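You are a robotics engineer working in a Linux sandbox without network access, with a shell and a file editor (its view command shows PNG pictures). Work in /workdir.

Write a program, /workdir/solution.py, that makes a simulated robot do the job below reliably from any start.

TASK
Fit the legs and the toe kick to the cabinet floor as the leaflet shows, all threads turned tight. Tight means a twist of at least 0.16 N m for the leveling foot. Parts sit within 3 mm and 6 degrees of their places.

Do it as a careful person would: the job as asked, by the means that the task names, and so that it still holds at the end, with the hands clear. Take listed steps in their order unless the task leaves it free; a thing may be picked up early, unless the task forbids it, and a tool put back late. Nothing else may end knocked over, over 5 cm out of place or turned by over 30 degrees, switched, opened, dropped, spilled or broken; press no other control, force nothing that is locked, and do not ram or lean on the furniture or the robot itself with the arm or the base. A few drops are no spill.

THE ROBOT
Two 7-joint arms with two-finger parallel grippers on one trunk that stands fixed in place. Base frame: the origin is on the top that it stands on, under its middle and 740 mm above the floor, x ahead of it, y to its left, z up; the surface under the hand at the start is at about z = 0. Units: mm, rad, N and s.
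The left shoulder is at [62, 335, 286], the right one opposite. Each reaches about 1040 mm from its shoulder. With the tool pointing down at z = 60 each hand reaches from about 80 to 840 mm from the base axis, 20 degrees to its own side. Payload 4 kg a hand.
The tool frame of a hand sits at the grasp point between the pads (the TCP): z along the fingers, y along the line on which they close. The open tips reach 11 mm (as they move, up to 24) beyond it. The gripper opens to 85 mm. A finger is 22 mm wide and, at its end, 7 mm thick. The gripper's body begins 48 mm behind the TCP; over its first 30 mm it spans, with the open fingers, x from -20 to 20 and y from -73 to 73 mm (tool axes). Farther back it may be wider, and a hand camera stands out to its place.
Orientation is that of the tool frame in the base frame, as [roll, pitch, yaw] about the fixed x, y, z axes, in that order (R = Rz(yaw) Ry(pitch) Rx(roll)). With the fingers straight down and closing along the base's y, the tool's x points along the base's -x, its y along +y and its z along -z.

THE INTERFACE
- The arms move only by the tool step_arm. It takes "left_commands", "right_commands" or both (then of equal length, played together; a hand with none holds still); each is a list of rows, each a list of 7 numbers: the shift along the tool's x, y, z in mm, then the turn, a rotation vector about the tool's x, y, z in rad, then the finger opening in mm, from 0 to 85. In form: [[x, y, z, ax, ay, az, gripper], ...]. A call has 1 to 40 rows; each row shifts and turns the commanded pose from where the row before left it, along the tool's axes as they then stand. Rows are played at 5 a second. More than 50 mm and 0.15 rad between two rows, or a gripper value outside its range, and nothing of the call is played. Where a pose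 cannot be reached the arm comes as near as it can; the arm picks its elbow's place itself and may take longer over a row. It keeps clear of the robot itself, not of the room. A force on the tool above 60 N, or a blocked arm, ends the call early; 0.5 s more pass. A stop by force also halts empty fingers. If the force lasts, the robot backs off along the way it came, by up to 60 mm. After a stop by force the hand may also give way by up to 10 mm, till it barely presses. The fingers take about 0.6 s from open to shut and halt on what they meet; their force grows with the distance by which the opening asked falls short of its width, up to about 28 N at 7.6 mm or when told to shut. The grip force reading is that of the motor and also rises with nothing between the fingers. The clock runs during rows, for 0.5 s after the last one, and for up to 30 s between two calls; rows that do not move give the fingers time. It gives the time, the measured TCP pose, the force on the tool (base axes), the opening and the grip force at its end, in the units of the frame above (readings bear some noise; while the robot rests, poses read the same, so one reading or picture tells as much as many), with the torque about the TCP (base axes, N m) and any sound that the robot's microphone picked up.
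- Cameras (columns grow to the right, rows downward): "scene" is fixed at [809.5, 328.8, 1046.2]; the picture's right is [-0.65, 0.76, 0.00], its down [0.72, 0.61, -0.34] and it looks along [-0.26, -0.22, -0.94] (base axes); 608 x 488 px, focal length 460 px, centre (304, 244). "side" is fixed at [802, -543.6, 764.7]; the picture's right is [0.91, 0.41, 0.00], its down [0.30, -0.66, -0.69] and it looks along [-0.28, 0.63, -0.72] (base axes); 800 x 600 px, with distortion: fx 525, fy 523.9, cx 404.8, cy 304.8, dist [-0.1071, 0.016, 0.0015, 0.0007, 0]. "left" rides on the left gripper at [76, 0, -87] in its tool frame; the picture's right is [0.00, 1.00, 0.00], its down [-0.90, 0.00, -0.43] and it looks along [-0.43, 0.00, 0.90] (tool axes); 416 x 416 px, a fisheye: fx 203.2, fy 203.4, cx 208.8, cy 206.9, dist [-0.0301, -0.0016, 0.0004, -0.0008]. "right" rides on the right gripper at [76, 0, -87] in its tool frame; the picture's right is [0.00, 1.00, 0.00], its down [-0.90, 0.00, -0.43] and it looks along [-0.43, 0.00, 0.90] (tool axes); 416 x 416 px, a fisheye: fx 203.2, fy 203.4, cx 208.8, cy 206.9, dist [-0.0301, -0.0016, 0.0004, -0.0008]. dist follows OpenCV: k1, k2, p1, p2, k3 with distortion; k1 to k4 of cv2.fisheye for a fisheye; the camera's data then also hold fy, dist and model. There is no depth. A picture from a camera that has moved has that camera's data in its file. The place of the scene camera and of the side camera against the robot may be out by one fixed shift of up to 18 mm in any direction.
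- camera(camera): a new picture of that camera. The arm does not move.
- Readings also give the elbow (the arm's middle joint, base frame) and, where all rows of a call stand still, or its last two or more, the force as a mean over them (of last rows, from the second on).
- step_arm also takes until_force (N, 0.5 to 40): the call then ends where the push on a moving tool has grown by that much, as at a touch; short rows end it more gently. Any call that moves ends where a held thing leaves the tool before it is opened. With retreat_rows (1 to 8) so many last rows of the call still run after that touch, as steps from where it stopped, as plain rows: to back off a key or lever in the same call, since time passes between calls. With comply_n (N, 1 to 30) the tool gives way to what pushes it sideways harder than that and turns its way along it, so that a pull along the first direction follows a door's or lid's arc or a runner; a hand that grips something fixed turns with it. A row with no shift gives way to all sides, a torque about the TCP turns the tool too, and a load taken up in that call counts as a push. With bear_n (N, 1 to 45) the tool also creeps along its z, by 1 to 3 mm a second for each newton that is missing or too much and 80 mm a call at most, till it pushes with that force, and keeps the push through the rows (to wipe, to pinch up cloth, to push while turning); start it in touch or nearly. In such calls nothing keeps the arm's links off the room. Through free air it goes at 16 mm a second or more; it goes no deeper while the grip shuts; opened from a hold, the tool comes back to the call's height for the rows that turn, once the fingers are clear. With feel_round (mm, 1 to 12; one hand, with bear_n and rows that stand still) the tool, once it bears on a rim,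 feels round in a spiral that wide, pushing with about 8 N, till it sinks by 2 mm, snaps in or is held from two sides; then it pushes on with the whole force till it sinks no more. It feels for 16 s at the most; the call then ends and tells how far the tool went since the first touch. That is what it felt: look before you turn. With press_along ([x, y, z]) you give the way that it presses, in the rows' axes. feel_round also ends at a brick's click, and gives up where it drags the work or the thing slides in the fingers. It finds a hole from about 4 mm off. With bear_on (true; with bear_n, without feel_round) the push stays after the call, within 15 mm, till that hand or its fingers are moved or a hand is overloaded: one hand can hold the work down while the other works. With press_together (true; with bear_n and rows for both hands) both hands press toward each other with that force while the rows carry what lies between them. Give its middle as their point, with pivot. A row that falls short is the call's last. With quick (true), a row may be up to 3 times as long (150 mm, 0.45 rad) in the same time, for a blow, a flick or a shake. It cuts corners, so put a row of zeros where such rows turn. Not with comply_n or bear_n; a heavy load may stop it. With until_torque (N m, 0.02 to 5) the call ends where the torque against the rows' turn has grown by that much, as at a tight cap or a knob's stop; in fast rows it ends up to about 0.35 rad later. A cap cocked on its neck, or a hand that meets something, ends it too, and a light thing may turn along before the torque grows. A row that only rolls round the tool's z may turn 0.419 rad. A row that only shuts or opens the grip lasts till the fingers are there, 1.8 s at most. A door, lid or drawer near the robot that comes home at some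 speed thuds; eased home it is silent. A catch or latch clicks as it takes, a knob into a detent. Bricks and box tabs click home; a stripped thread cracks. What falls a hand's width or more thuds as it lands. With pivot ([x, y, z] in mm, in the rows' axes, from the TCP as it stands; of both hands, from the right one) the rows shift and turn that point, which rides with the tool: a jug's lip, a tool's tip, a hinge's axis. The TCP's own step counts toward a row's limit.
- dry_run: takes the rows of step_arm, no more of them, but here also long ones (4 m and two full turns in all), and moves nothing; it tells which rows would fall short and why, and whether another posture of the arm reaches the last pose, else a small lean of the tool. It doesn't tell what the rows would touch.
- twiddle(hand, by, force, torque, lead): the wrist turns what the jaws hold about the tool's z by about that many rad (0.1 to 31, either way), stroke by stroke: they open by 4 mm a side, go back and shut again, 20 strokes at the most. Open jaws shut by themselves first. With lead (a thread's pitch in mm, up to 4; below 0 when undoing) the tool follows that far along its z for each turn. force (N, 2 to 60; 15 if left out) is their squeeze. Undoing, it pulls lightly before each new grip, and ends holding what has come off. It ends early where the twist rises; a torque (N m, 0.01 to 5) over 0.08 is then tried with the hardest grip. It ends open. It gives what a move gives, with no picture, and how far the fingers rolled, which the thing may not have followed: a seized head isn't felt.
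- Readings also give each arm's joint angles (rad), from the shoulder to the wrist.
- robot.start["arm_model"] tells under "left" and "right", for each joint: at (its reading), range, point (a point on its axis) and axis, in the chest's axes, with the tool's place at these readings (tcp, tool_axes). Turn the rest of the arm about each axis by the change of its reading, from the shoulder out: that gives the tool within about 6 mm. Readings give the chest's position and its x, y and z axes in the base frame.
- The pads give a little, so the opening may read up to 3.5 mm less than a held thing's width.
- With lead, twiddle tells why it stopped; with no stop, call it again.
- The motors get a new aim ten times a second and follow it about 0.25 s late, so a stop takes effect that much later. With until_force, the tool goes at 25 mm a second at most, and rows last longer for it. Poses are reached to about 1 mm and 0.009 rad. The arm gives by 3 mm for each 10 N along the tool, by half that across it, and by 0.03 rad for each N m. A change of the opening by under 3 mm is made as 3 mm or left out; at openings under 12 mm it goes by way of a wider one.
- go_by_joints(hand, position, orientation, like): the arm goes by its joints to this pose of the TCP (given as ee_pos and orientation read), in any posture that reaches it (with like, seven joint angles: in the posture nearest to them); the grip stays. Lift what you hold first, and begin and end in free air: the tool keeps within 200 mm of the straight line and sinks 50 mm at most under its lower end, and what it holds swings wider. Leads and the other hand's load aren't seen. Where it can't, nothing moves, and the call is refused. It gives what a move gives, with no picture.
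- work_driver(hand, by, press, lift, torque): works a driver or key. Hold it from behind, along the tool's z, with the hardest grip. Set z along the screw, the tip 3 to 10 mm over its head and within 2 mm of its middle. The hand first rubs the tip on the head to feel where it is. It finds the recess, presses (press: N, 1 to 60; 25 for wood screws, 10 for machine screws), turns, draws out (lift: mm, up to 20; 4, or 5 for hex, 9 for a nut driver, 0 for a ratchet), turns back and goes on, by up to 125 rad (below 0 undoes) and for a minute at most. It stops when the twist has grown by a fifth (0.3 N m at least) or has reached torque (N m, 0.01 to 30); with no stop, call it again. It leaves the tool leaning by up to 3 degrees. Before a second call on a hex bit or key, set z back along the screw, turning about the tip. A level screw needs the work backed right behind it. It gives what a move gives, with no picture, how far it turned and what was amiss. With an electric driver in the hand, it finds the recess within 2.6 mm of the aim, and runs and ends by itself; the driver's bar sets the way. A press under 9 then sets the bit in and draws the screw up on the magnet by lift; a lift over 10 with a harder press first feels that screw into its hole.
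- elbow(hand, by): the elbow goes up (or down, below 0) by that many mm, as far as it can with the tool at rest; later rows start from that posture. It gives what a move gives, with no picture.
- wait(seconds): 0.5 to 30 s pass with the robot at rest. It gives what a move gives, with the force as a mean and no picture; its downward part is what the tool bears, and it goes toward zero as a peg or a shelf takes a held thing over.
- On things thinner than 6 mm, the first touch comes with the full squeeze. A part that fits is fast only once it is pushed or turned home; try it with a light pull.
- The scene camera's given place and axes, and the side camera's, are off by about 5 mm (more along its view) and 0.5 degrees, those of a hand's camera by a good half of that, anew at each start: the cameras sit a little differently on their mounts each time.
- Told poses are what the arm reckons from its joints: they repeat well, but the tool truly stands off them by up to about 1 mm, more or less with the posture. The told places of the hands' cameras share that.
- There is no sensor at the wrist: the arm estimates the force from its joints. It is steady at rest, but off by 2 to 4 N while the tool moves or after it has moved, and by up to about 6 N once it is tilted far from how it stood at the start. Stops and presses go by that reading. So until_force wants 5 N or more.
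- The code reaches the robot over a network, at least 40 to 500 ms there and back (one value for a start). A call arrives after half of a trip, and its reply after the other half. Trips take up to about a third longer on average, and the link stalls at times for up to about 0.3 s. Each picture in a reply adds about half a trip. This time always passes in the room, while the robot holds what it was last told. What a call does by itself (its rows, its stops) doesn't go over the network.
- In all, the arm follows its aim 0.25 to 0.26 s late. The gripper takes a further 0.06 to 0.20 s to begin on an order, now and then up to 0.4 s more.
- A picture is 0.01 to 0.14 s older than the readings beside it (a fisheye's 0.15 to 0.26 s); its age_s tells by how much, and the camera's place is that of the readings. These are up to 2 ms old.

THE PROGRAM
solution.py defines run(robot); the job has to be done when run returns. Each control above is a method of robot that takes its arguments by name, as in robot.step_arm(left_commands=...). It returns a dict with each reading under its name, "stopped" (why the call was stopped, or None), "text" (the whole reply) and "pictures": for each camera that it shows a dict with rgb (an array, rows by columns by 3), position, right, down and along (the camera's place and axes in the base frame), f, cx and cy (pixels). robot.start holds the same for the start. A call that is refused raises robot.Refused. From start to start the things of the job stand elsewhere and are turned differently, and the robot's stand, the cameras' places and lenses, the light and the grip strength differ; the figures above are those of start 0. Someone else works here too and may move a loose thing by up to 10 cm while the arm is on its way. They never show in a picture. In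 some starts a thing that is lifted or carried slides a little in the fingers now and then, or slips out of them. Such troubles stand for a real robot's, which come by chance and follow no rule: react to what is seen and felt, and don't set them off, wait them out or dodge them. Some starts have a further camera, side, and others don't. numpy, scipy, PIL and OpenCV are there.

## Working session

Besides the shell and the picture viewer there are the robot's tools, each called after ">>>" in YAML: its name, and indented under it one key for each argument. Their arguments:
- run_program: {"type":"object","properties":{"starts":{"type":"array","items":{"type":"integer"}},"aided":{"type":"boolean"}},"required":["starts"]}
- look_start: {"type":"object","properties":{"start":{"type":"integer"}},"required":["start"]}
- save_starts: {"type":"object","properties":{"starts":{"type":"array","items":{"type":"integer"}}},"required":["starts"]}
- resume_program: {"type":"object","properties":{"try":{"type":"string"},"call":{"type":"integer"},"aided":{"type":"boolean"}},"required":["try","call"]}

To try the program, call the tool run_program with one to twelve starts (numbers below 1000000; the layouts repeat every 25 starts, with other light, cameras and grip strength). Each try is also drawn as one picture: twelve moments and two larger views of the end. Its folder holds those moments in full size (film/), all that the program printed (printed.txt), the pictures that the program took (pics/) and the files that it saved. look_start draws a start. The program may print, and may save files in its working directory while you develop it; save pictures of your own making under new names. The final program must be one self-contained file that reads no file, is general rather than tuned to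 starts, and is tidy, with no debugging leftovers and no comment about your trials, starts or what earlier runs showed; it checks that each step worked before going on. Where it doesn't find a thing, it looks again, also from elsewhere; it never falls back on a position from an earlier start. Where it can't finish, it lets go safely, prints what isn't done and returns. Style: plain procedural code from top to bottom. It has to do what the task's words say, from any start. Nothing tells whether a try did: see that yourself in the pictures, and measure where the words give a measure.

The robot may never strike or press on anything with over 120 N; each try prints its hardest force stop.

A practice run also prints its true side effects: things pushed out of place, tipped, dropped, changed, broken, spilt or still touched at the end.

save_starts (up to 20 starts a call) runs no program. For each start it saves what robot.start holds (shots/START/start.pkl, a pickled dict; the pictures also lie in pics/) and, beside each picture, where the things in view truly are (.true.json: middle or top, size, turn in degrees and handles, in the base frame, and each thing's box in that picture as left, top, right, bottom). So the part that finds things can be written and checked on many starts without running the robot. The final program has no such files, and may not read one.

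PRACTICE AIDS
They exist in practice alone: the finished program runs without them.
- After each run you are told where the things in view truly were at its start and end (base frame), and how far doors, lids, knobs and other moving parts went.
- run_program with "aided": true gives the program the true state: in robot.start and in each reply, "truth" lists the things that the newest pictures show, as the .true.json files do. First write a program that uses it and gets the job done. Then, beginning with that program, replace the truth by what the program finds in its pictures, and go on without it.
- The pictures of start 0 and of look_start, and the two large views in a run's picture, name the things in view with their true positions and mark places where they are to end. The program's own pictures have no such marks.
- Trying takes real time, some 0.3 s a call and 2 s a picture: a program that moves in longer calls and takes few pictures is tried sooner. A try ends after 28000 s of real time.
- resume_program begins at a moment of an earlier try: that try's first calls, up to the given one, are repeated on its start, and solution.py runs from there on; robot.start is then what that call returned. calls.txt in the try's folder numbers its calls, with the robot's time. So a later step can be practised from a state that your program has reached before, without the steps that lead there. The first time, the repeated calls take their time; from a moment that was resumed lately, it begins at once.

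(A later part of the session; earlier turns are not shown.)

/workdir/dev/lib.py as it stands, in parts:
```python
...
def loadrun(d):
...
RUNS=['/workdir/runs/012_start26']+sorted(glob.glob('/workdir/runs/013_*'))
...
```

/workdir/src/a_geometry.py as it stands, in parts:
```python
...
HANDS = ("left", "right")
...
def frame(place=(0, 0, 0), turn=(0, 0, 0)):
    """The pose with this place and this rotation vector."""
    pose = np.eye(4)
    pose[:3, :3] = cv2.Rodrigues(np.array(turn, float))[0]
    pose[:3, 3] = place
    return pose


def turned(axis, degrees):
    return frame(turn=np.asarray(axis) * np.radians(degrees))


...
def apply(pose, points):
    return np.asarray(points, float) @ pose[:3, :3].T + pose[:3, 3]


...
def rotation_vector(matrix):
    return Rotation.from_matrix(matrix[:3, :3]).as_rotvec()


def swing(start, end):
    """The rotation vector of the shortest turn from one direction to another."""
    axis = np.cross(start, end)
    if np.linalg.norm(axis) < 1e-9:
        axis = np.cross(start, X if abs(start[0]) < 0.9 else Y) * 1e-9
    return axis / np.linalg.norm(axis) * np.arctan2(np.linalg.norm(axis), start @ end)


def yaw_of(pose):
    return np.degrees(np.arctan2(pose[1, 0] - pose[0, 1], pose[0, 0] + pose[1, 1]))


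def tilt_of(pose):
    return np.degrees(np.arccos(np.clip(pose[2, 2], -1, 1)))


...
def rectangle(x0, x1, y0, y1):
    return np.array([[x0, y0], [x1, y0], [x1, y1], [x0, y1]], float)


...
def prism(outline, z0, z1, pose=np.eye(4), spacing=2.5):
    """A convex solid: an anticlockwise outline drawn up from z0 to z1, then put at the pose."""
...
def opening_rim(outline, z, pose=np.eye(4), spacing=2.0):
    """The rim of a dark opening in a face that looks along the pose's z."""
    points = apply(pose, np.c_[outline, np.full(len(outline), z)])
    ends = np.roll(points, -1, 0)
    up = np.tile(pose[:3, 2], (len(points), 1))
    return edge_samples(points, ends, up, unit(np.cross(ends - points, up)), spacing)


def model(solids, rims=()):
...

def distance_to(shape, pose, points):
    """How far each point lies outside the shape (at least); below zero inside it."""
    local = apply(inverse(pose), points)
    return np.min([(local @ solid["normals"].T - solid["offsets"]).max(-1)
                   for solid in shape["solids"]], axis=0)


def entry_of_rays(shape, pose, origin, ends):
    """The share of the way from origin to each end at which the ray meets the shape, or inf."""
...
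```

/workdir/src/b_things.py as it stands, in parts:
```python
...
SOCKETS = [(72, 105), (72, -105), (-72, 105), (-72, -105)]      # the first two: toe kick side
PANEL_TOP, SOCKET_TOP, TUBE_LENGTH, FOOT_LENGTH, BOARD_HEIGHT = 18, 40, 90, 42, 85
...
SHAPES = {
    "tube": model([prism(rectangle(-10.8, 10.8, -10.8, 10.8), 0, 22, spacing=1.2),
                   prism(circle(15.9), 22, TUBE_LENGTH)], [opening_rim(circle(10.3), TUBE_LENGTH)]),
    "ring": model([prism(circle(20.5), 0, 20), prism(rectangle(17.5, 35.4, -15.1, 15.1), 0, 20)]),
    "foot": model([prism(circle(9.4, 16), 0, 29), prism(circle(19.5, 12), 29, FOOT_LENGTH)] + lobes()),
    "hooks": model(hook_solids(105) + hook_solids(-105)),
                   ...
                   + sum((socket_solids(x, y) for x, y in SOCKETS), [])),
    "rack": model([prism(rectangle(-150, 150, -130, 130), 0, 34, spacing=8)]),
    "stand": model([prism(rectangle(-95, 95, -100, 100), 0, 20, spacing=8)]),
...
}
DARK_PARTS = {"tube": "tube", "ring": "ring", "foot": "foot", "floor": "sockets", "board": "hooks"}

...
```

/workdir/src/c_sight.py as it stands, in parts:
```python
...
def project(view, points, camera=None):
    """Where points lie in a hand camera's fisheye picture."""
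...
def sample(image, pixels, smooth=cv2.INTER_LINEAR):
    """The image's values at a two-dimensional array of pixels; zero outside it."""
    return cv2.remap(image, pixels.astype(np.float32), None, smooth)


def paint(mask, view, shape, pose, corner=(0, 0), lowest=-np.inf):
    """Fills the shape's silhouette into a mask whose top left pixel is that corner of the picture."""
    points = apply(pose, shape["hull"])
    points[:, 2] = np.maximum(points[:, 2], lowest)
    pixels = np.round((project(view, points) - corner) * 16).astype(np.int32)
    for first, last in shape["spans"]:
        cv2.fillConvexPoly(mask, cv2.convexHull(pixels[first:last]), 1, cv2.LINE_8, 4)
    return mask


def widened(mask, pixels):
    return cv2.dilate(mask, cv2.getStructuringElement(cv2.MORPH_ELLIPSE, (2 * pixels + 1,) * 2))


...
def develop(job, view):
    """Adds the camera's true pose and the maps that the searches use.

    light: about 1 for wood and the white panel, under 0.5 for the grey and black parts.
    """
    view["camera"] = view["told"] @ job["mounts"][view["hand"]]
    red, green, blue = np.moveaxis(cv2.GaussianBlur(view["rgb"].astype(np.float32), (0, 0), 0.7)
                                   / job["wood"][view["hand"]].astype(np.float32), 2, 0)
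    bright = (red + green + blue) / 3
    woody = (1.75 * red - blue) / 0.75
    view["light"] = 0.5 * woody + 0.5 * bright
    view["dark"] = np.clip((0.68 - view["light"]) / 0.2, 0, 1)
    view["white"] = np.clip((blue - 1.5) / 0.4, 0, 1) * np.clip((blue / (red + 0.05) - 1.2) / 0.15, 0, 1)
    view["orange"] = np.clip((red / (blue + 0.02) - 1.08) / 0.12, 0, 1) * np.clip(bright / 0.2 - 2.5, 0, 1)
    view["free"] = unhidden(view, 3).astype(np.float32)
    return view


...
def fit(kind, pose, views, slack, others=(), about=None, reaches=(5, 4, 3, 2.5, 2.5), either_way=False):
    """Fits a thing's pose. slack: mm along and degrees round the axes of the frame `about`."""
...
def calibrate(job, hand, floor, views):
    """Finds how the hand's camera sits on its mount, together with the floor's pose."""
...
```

View /workdir/v.png

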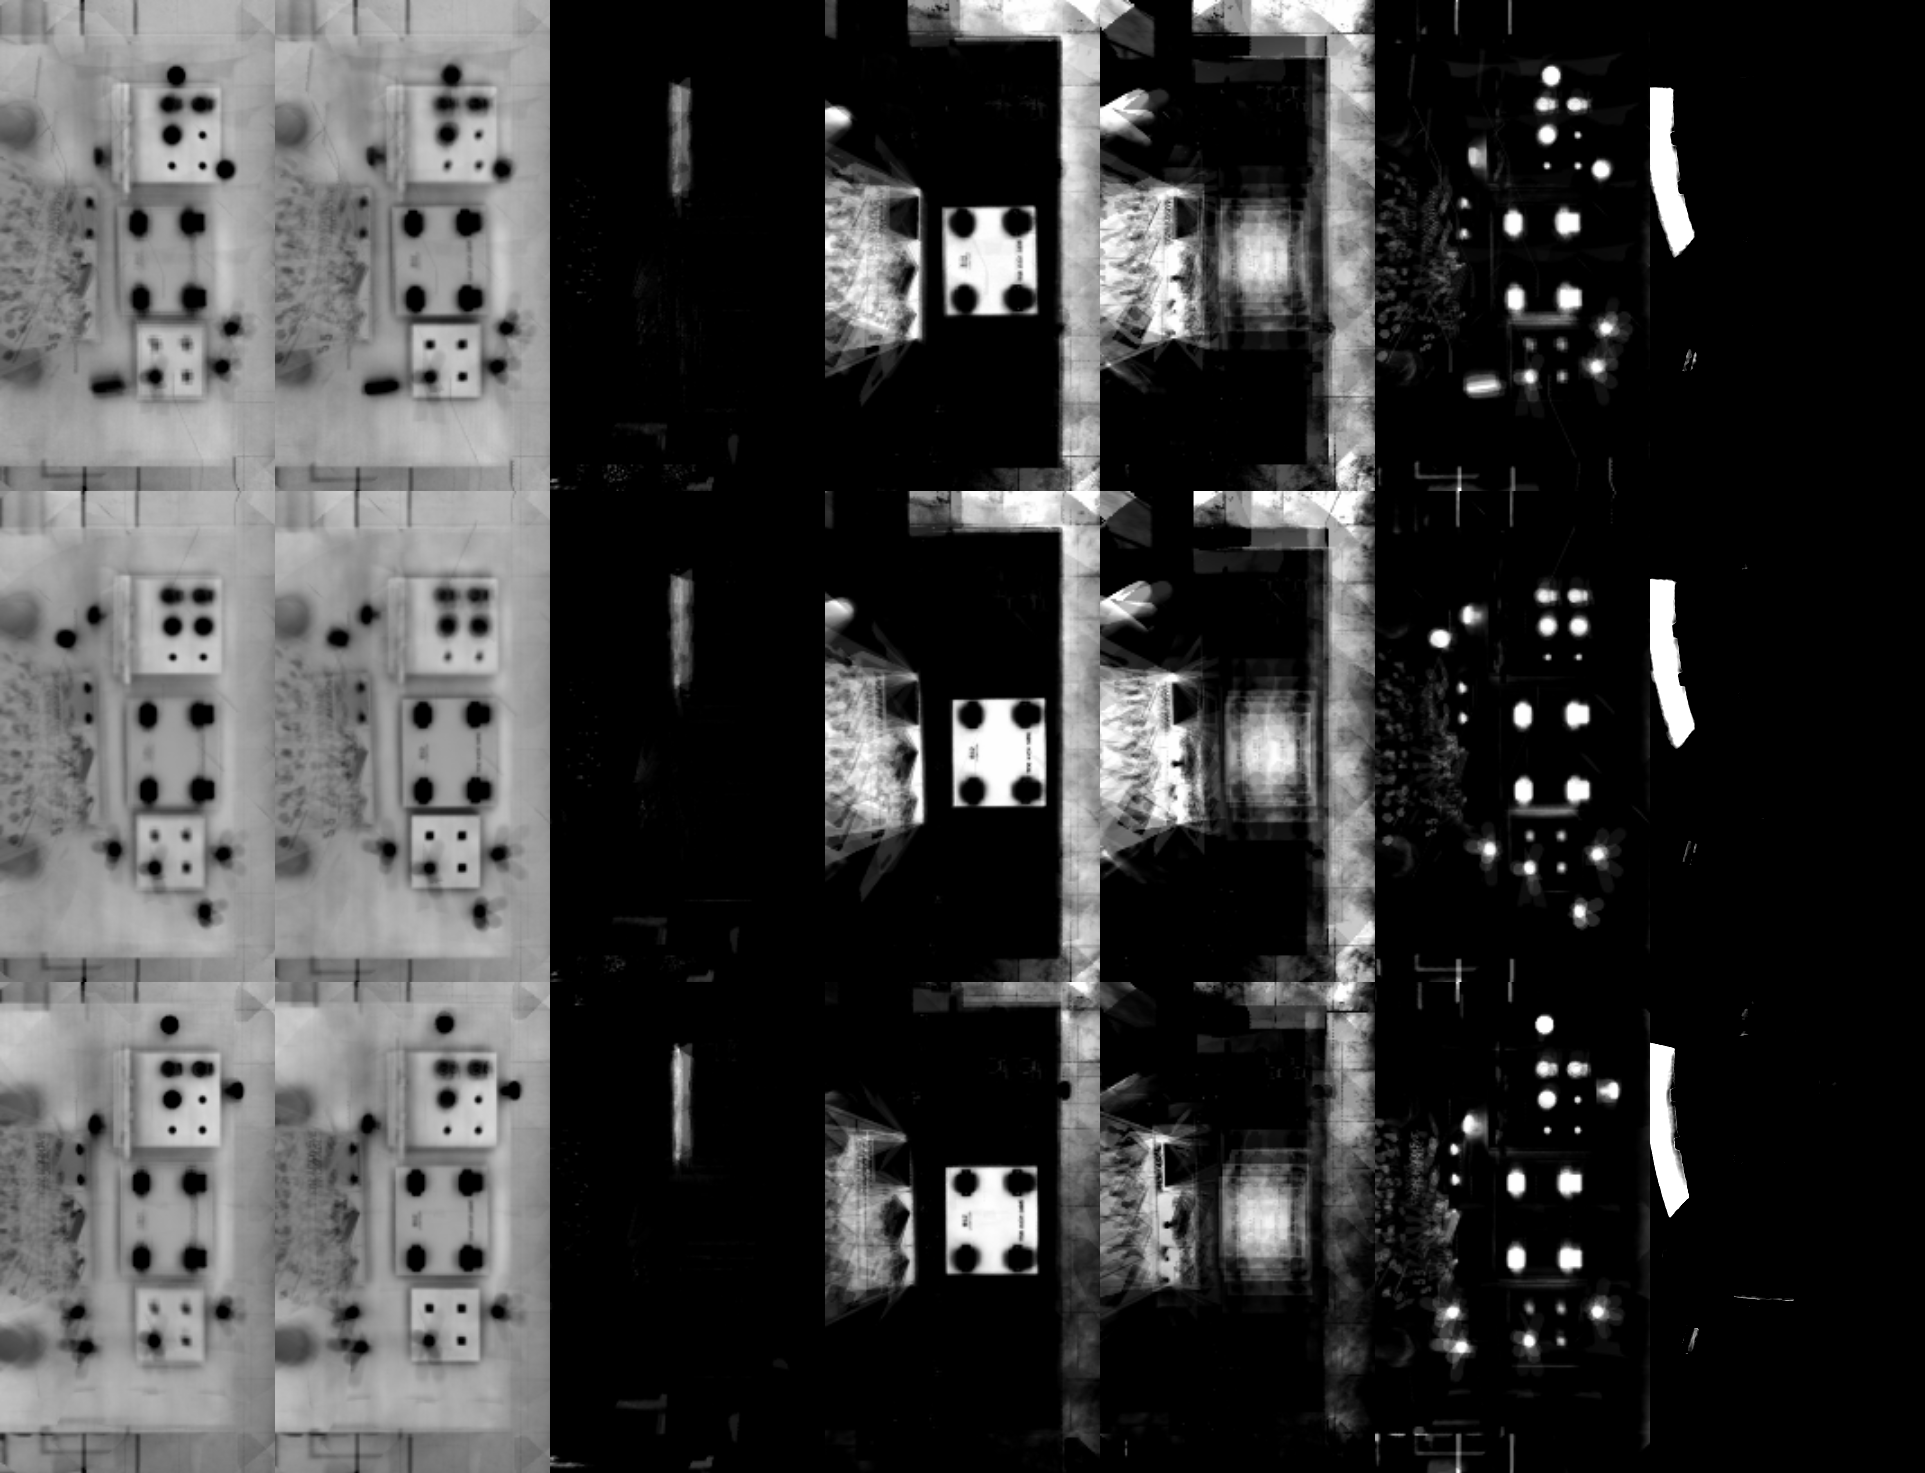

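```bash
cd /workdir; cat > src/d_search.py <<'E'


# ---------------------------------------------------------------- searching the table

CELL = 5
TABLE = np.stack(np.meshgrid(np.arange(40, 801, CELL), np.arange(-680, 681, CELL), indexing="ij"), -1)


def border(half_x, half_y, out):
    return opening_rim(rectangle(-half_x - out, half_x + out, -half_y - out, half_y + out), 0)[:, 0, :2]


def leaflet_sides(height, half):
    return [(97 - height * 193 / 266, side * half) for side in (1, -1)]


# What a big thing looks like from above: map, height, points, weight.
TEMPLATES = {
    "floor": [("white", 18, border(130, 150, -8), 0.6), ("white", 18, border(130, 150, 8), -0.6),
              ("dark", 34, SOCKETS, 0.3), ("dark", 34, [(102, 105), (102, -105)], 0.15),
              ("dark", 34, [(-102, 105), (-102, -105)], -0.15)],
    "rack": [("pale", 34, border(150, 130, -8), 1), ("pale", 34, border(150, 130, 8), -1),
             ("dark", 34, [(15, 0), (100, 0), (15, -85), (100, -85)], 0.4)],
    "stand": [("pale", 18, border(95, 100, -8), 1), ("pale", 18, border(95, 100, 8), -1),
              ("dark", 18, [(45, 45), (45, -45), (-45, 45), (-45, -45)], 0.4)],
    "leaflet": [("white", 5, [(x, y) for y in range(-200, 201, 10)], weight)
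                for x, weight in ((90, 0.4), (107, -0.4))]
    + [("white", height, leaflet_sides(height, half), weight)
       for height in (18, 34, 60, 90, 130) for half, weight in ((205, 0.12), (218, -0.12))],
}


def layer(views, key, height, cells=TABLE):
    """A map of the level at that height: the mean of what the views show there."""
    points = np.dstack([cells, np.full(cells.shape[:2], height)]).astype(np.float32)
    total = weights = 0
    for view in views:
        pixels = project(view, points)
        offset = view["camera"][:3, 3] - points
        weight = sample(view["free"], pixels) * offset[..., 2] ** 2 / (offset * offset).sum(-1)
        total, weights = total + weight * sample(view[key], pixels), weights + weight
    return (total / np.maximum(weights, 1.2)).astype(np.float32)


def find_big(kind, views, things=()):
    """The pose on the table at which a big thing's template fits best, and how well."""
    layers = {(key, height): None for key, height, _, _ in TEMPLATES[kind]}
    layers = {name: layer(views, *name) for name in layers}
    best, pose, half = -np.inf, None, 50
    for heading in range(0, 360, 3):
        turn, score = turned(Z, heading), 0
        for key, height, points, weight in TEMPLATES[kind]:
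            cells = np.round(np.array(points) @ turn[:2, :2].T / CELL).astype(int) + half
            kernel = np.zeros((2 * half + 1,) * 2, np.float32)
            np.add.at(kernel, tuple(cells.T), weight / len(cells))
            score = score + cv2.filter2D(layers[key, height], -1, kernel, borderType=cv2.BORDER_CONSTANT)
        if score.max() > best:
            best = score.max()
            pose = frame((*TABLE.reshape(-1, 2)[score.argmax()], 0)) @ turn
    pose, _ = fit("sockets" if kind == "floor" else kind, pose, views, [5, 5, 0.01, 0.01, 0.01, 2], things,
                  either_way=kind != "floor")
    return pose, best


def top_below(things, place):
    """The height of the table, or of the flat thing, under a place."""
    return max([0] + [FLAT_TOPS[thing["kind"]] for thing in things if thing["kind"] in FLAT_TOPS
                      and distance_to(SHAPES[thing["kind"]], thing["pose"], [[*place[:2], 10]])[0] < -6])


def patches_at(views, things, place, half, key="dark"):
    """Small pictures round a place: +1 where the colour is seen, -1 where it is not, and 0 where
    the place is hidden or a known thing accounts for the colour."""
    size, patches = 80, []
    for view in views:
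        towards = place - view["camera"][:3, 3]
        distance = np.linalg.norm(towards)
        camera = frame(view["camera"][:3, 3], swing(Z, towards / distance))
        focal = distance * size / (2 * half)
        spread = (np.dstack(np.meshgrid(np.arange(size), np.arange(size))) - size / 2 + 1e-3) / focal
        angle = np.linalg.norm(spread, axis=2, keepdims=True)
        points = apply(camera, distance * np.dstack([spread / angle * np.sin(angle), np.cos(angle)]))
        pixels = project(view, points)
        known = sample(view["free"], pixels)
        if known[30:50, 30:50].mean() < 0.3 or towards[2] > -0.45 * distance:
            continue
        for thing in things:
            if thing["kind"] in TALL_THINGS:
                known *= entry_of_rays(SHAPES[thing["kind"]], thing["pose"], camera[:3, 3],
                                       points.reshape(-1, 3)).reshape(size, size) > 1
        patch = {"camera": camera, "focal": np.array([focal, focal]), "centre": size / 2,
                 "dist": np.zeros(4), "distance": distance}
        colour = sample(view[key], pixels)
        if key == "dark":
            explained = np.zeros((size, size), np.uint8)
            for thing in things:
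                if thing["kind"] in DARK_PARTS:
                    paint(explained, patch, SHAPES[DARK_PARTS[thing["kind"]]], thing["pose"])
            known *= 1 - widened(explained, 1)
        patches.append(dict(patch, votes=(2 * colour - 1) * known, known=known))
    return sorted(patches, key=lambda patch: patch["distance"])[:8]


def votes_for(kind, pose, patches, lowest=0):
    """The votes under the thing's silhouettes, and the most that there could have been."""
    votes = known = 0
    for patch in patches:
        inside = paint(np.zeros(patch["votes"].shape, np.uint8), patch, SHAPES[kind], pose, lowest) > 0
        votes, known = votes + patch["votes"][inside].sum(), known + patch["known"][inside].sum()
    return votes, known


def climb(kind, pose, patches, lowest, steps):
    """Shifts and turns the thing, by ever smaller steps, for as long as it gains votes."""
    best = votes_for(kind, pose, patches, lowest)[0]
    for step in steps:
        for _ in range(4):
            before = best
            for nudge in np.vstack([np.eye(6), -np.eye(6)]) * step:
                middle = apply(pose, SHAPES[kind]["middle"])
                tried = (frame(middle + nudge[:3], nudge[3:] / SHAPES[kind]["radius"])
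                         @ frame(-middle) @ pose)
                votes = votes_for(kind, tried, patches, lowest)[0]
                if votes > best and apply(tried, SHAPES[kind]["hull"])[:, 2].min() > -3:
                    best, pose = votes, tried
            if best == before:
                break
    return best, pose


def rest_poses(kind, place, top):
    """Groups of poses in which a part can rest at a place, on a level or in a hole in it."""
    shape = SHAPES[kind]
    for tilt, sunk in RESTS[kind]:
        poses = []
        for heading in range(0, 360, 20) if kind == "ring" or tilt % 180 else [0]:
            pose = turned(Z, heading) @ turned(X, tilt) @ frame(-shape["middle"])
            poses.append(frame((*place[:2], top - sunk - apply(pose, shape["hull"])[:, 2].min())) @ pose)
        if top >= sunk:
            yield poses


def refine(kind, pose, views, things, slack=4.0, reaches=(5, 4, 3, 2.5, 2.5)):
    """Fits a part to its edges, trying the turns about its axis that look alike from afar."""
    slack = [slack] * 3 + [2 * slack] * 2 + [4 * slack]
    pose, _ = fit(kind, pose, views, slack, things, reaches=reaches[:2])
    about = frame(apply(pose, SHAPES[kind]["middle"])) @ frame(turn=rotation_vector(pose))
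    tries = [fit(kind, pose @ turned(Z, angle), views, slack, things, about, reaches[2:])
             for angle in LIKE_TURNS[kind]]
    return max(tries, key=lambda tried: tried[1])


def identify(place, kinds, views, things):
    """The part that best explains the dark patch at a place, or None."""
    patches = patches_at(views, things, place, 75)
    if len(patches) < 2:
        return None
    top, found = top_below(things, place), []
    for kind in kinds:
        for poses in rest_poses(kind, place, top):
            poses.sort(key=lambda pose: -votes_for(kind, pose, patches, top)[0])
            found += [(*climb(kind, pose, patches[:5], top, (6,)), kind) for pose in poses[:2]]
    found.sort(key=lambda item: -item[0])
    best, near = None, sorted(views, key=lambda view: np.linalg.norm(view["camera"][:3, 3] - place))[:8]
    for votes, pose, kind in found[:5]:
        if votes < max(0.7 * found[0][0], 150):
            break
        pose = climb(kind, pose, patches, top, (3, 1.5))[1]
        pose, matched = refine(kind, pose, near, things)
        votes, known = votes_for(kind, pose, patches, top)
        merit = votes * (0.3 + matched)
        if best is None or merit > best["merit"]:
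            best = {"kind": kind, "pose": pose, "merit": merit, "matched": matched,
                    "purity": votes / max(known, 1)}
    return best


def dark_spots(views, things, cells):
    """The middles of dark lumps that no known thing accounts for, darkest first."""
    heights = np.arange(10, 90, 12)
    volume = np.dstack([layer(views, "dark", height, cells) for height in heights])
    points = np.concatenate(np.broadcast_arrays(cells[:, :, None], heights[:, None] * [1, 1]), -1)[..., :3]
    for thing in things:
        near = np.linalg.norm(points - thing["pose"][:3, 3], axis=-1) < 2 * SHAPES[thing["kind"]]["radius"]
        near &= volume > 0.1
        volume[near] *= distance_to(SHAPES[thing["kind"]], thing["pose"], points[near]) > (
            8 if thing["kind"] not in ("rack", "stand") else 0)
    volume = np.clip(volume - 0.35, 0, 1)
    smooth = ndimage.gaussian_filter(volume.sum(2), 2)
    spots = []
    for cell in np.argwhere((smooth == ndimage.maximum_filter(smooth, 7)) & (smooth > 0.3)):
        place = points[cell[0], cell[1], 0]
        for _ in range(3):
            weights = volume * (np.linalg.norm(points[..., :2] - place[:2], axis=-1) < 35)
            place = np.tensordot(weights, points, 3) / weights.sum()
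        spots.append((smooth[tuple(cell)], place))
    return [place for _, place in sorted(spots, key=lambda spot: -spot[0])]
E
python3 - <<'E'
s=open('src/b_things.py').read()
s=s.replace('''DARK_PARTS =''','''FLAT_TOPS = {"floor": PANEL_TOP, "rack": 34, "stand": 20}
TALL_THINGS = ("board", "leaflet", "arm base")
# How a part can rest: its tilt, and how deep it stands in a hole.
RESTS = {"tube": [(0, 0), (0, 16), (90, 0), (180, 0)], "ring": [(0, 0), (90, 0)],
         "foot": [(0, 0), (0, 28), (61, 0), (90, 0), (180, 0)]}
LIKE_TURNS = {"tube": (0, 22, 45, 67), "foot": (0, 10, 20), "ring": (0,)}
DARK_PARTS =''')
s=s.replace('''"rack": model([prism(rectangle(-150, 150, -130, 130), 0, 34, spacing=8)]),''','''"rack": model([prism(rectangle(-150, 150, -130, 130), 0, 34, spacing=8),
                   prism(rectangle(-124, -96, -66, 46), 34, 52, spacing=200)]),''')
open('src/b_things.py','w').write(s)
s=open('src/c_sight.py').read()
s=s.replace('''def paint(mask, view, shape, pose, corner=(0, 0), lowest=-np.inf):
    """Fills the shape's silhouette into a mask whose top left pixel is that corner of the picture."""''','''def paint(mask, view, shape, pose, lowest=-np.inf):
    """Fills the shape's silhouette into a mask, without what lies under the lowest height."""''').replace("(project(view, points) - corner) * 16","project(view, points) * 16")
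s=s.replace('''    view["white"]''','''    view["pale"] = np.clip((view["light"] - 0.9) / 0.35, 0, 1)
    view["white"]''')
open('src/c_sight.py','w').write(s)
E
cd dev; cat > t4.py <<'E'
from lib import *
NM={'cabinet floor':'floor','foot rack':'rack','leg stand':'stand','cabinet leg leaflet':'leaflet','toe kick board':'board','leg tube':'tube','leveling foot':'foot','toe kick ring':'ring'}
def near(T,kind,p):
    o=min((o for o in T),key=lambda o:np.linalg.norm(np.array(o['centre'])-p)+(0 if NM[o['name']]==kind else 15)); return o
for d in [RUNS[int(a)] for a in sys.argv[1:]]:
    job,sv,cal,T=loadrun(d); t=time.time()
    F,q=find_big('floor',sv)
    for h in HANDS: calibrate(job,h,F,[v for v in cal+sv if v['hand']==h])
    for v in sv+cal: develop(job,v)
    things=[{'kind':'arm base','pose':frame((60,s*330,0))} for s in(1,-1)]
    for k in TEMPLATES:
        P,q=find_big(k,sv,things); o=[o for o in T if NM[o['name']]==k][0]
        print(d[-7:],k,(P[:2,3]-o['centre'][:2]).round(1),round(yaw_of(P)-o['yaw']+90,1),'q',round(q,2),round(time.time()-t,1)); things.append({'kind':k,'pose':P})
    o=[o for o in T if NM[o['name']]=='board'][0]; things.append({'kind':'board','pose':frame(np.array(o['centre'])+[5,0,-42.5])})
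    for p in dark_spots(sv,things,TABLE):
        t=time.time(); b=identify(p,('tube','ring','foot'),sv,things)
        if b is None: print('   none',p.round()); continue
        m=apply(b['pose'],SHAPES[b['kind']]['middle']); o=near(T,b['kind'],m)
        print('   ',b['kind'],NM[o['name']],o['centre'],(m-o['centre']).round(1),'tilt',round(tilt_of(b['pose'])),o['tilt'],'dyaw',round((yaw_of(b['pose'])-o['yaw']+45)%90-45),'m %.2f p %.2f'%(b['matched'],b['purity']),round(time.time()-t,1))
        if b['matched']>.4 and b['purity']>.6: things.append(b)
E
python3 t4.py 0 1 > /tmp/a.txt 2>&1 & python3 t4.py 4 5; wait; cat /tmp/a.txt
```

```text
start44 floor [1.  0.7] 0.1 q 0.87 4.5
start44 rack [1.1 0.6] 0.0 q 0.75 5.6
start44 stand [ 0.4 -0.5] 0.0 q 0.87 6.7
start44 leaflet [-2.  -1.3] -0.3 q 0.43 10.7
    tube tube [277.0, -333.0, 45.0] [-0.3 -0.5  1.5] tilt 0 0 dyaw 1 m 0.76 p 0.74 1.5
    tube tube [252.0, -237.0, 45.0] [ 0.2 -0.3  0.7] tilt 1 0 dyaw -3 m 0.75 p 0.74 2.2
    tube tube [655.0, -233.0, 45.0] [ 0.  -0.2  0.9] tilt 0 0 dyaw 6 m 0.72 p 0.71 1.1
    foot foot [508.0, 564.0, 21.0] [1.1 1.3 0.5] tilt 1 0 dyaw -44 m 0.91 p 0.84 2.8
    tube tube [465.0, -315.0, 49.0] [ 0.3 -0.4  0.5] tilt 0 0 dyaw 1 m 0.70 p 0.68 1.6
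    foot foot [689.0, 380.0, 24.0] [1.1 1.3 0.4] tilt 90 90 dyaw 9 m 0.91 p 0.80 1.8
    foot foot [515.0, 355.0, 27.0] [1.5 1.  0.2] tilt 2 0 dyaw 15 m 0.93 p 0.81 2.3
    foot foot [307.0, 286.0, 24.0] [ 1.2  0.8 -0. ] tilt 91 90 dyaw 39 m 0.86 p 0.89 1.2
    ring ring [598.0, 440.0, 44.0] [ 1.6  0.5 -6.7] tilt 17 0 dyaw 2 m 0.62 p 0.40 1.2
    ring ring [513.0, 440.0, 44.0] [ 1.2  0.6 -6.6] tilt 10 0 dyaw 0 m 0.64 p 0.51 1.7
   none [571. 122.  65.]
   none [570. -86.  65.]
   none [429. 123.  64.]
   none [429. -87.  64.]
   none [ 272. -657.   47.]
   none [272. 658.  52.]
   none [250.  56.  67.]
   none [253. 133.  57.]
   none [ 554. -315.   28.]
   none [252. 215.  56.]
   none [ 554. -226.   26.]
   none [251.  55.  67.]
   none [ 466. -225.   25.]
start46 floor [-0.1  0.1] 0.0 q 0.84 5.9
start46 rack [-0.4 -0.7] 0.1 q 0.74 7.1
start46 stand [ 1.6 -0. ] 0.0 q 0.86 8.1
start46 leaflet [-2.9 -2.2] -0.1 q 0.42 11.8
    tube tube [659.0, -274.0, 45.0] [1.4 0.6 1.6] tilt 0 0 dyaw 4 m 0.64 p 0.66 0.7
    tube tube [688.0, 31.0, 45.0] [ 0.6 -0.4  1.4] tilt 1 0 dyaw 6 m 0.59 p 0.63 0.6
    foot foot [608.0, 519.0, 21.0] [-0.5 -1.5 -0.2] tilt 4 0 dyaw 15 m 0.87 p 0.80 2.2
    tube tube [655.0, -119.0, 45.0] [2.1 0.9 2. ] tilt 0 0 dyaw 4 m 0.65 p 0.64 0.8
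    foot foot [675.0, 321.0, 21.0] [-1.1 -0.7  0.2] tilt 2 0 dyaw 44 m 0.83 p 0.65 1.7
    tube tube [465.0, -365.0, 49.0] [ 1.7 -0.2  4.4] tilt 179 0 dyaw 37 m 0.72 p 0.67 1.1
    foot foot [515.0, 305.0, 27.0] [-0.6 -0.1 -0. ] tilt 3 0 dyaw 15 m 0.87 p 0.71 2.5
    foot foot [600.0, 305.0, 27.0] [-0.6  0.   0.1] tilt 2 0 dyaw 15 m 0.85 p 0.66 2.6
    ring ring [512.0, 390.0, 44.0] [-0.  -1.7 -6.4] tilt 107 0 dyaw -7 m 0.50 p 0.56 1.1
    ring ring [597.0, 390.0, 44.0] [ 0.9 -1.8 -6.9] tilt 13 0 dyaw 4 m 0.59 p 0.34 1.1
   none [552.  71.  65.]
   none [ 549. -137.   65.]
   none [ 406. -134.   65.]
   none [409.  73.  64.]
   none [ 272. -655.   50.]
   none [257.  27.  57.]
   none [252. -48.  69.]
   none [258. 110.  56.]
   none [ 557. -364.   30.]
   none [271. 657.  47.]
   none [ 556. -275.   28.]
   none [ 467. -275.   26.]
start26 floor [ 0.7 -0.2] -0.0 q 0.86 5.0
start26 rack [0.1 2.1] -0.1 q 0.67 6.1
start26 stand [ 0.9 -0.7] 0.0 q 0.99 7.1
start26 leaflet [-1.8 -1.2] 0.1 q 0.83 13.5
    tube tube [649.0, -337.0, 45.0] [ 0.9 -0.7  0.1] tilt 0 0 dyaw 2 m 0.83 p 0.76 1.1
    tube tube [676.0, -230.0, 45.0] [ 0.7 -0.8  0.7] tilt 0 0 dyaw 3 m 0.80 p 0.73 1.1
    foot foot [527.0, 470.0, 21.0] [ 0.6  2.2 -0.4] tilt 1 0 dyaw 14 m 0.84 p 0.83 2.9
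    tube tube [465.0, -365.0, 49.0] [ 0.9 -0.7 -0.4] tilt 0 0 dyaw 13 m 0.83 p 0.73 1.7
    foot foot [661.0, 210.0, 26.0] [0.3 1.2 0.3] tilt 4 4 dyaw -15 m 0.91 p 0.71 3.2
    tube tube [329.0, -394.0, 16.0] [ 0.1 -0.9 -1.5] tilt 91 90 dyaw 9 m 0.85 p 0.86 1.1
    foot foot [320.0, 247.0, 18.0] [-1.5  2.9 10.2] tilt 167 62 dyaw -45 m 0.26 p 0.83 1.8
    ring ring [513.0, 390.0, 44.0] [ 0.   1.1 -7.3] tilt 10 0 dyaw 3 m 0.62 p 0.47 1.1
    foot foot [515.0, 305.0, 27.0] [ 0.3  2.  -0.2] tilt 2 0 dyaw -15 m 0.90 p 0.83 2.3
    ring ring [598.0, 390.0, 44.0] [ 3.4  0.8 -2.4] tilt 105 0 dyaw 31 m 0.43 p 0.53 1.3
   none [ 568. -144.   65.]
   none [ 426. -149.   64.]
   none [563.  68.  64.]
   none [422.  62.  64.]
   none [ 271. -656.   50.]
   none [ 556. -365.   29.]
   none [271. 656.  46.]
   none [ 556. -276.   27.]
   none [267. -39.  71.]
   none [ 531. -207.   27.]
   none [274.  32.  58.]
   none [278. 117.  59.]
   none [ 467. -276.   25.]
start28 floor [ 0.5 -1. ] 0.5 q 0.89 5.7
start28 rack [0.2 1.7] 0.0 q 0.65 6.7
start28 stand [ 0.6 -1.2] -0.0 q 0.91 8.1
start28 leaflet [-2.2  0.1] 0.1 q 0.66 13.3
    tube tube [355.0, -313.0, 45.0] [ 0.3 -1.3  0.7] tilt 0 0 dyaw 0 m 0.73 p 0.76 0.8
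    tube tube [653.0, -328.0, 45.0] [ 0.5 -0.9  1.7] tilt 0 0 dyaw 3 m 0.76 p 0.70 0.8
    tube tube [604.0, -487.0, 45.0] [ 1.1 -1.1  0.3] tilt 0 0 dyaw -2 m 0.78 p 0.71 0.9
    tube tube [465.0, -365.0, 49.0] [ 0.5 -1.1  0.4] tilt 0 0 dyaw -25 m 0.74 p 0.72 1.4
    foot foot [218.0, 272.0, 21.0] [-0.4  1.1 -0.5] tilt 0 0 dyaw 13 m 0.80 p 0.69 2.1
    foot foot [307.0, 337.0, 24.0] [-8.   7.7 -1. ] tilt 59 90 dyaw -23 m 0.39 p 0.70 1.6
    foot foot [515.0, 305.0, 27.0] [0.1 2.6 0.3] tilt 5 0 dyaw 15 m 0.82 p 0.79 2.6
    foot foot [600.0, 305.0, 27.0] [-0.3  2.5  0.7] tilt 6 0 dyaw -13 m 0.81 p 0.73 2.3
    ring ring [512.0, 390.0, 44.0] [ 0.5  1.2 -7.1] tilt 110 0 dyaw -10 m 0.52 p 0.53 1.3
    ring ring [597.0, 390.0, 44.0] [ 2.3 -0.3 -6.8] tilt 10 0 dyaw 2 m 0.51 p 0.40 1.0
   none [ 588. -145.   64.]
   none [586.  64.  63.]
   none [ 447. -147.   64.]
   none [444.  62.  63.]
   none [ 274. -656.   51.]
   none [ 556. -367.   30.]
   none [268. -23.  71.]
   none [270. 134.  58.]
   none [ 555. -277.   28.]
   none [274.  51.  58.]
```

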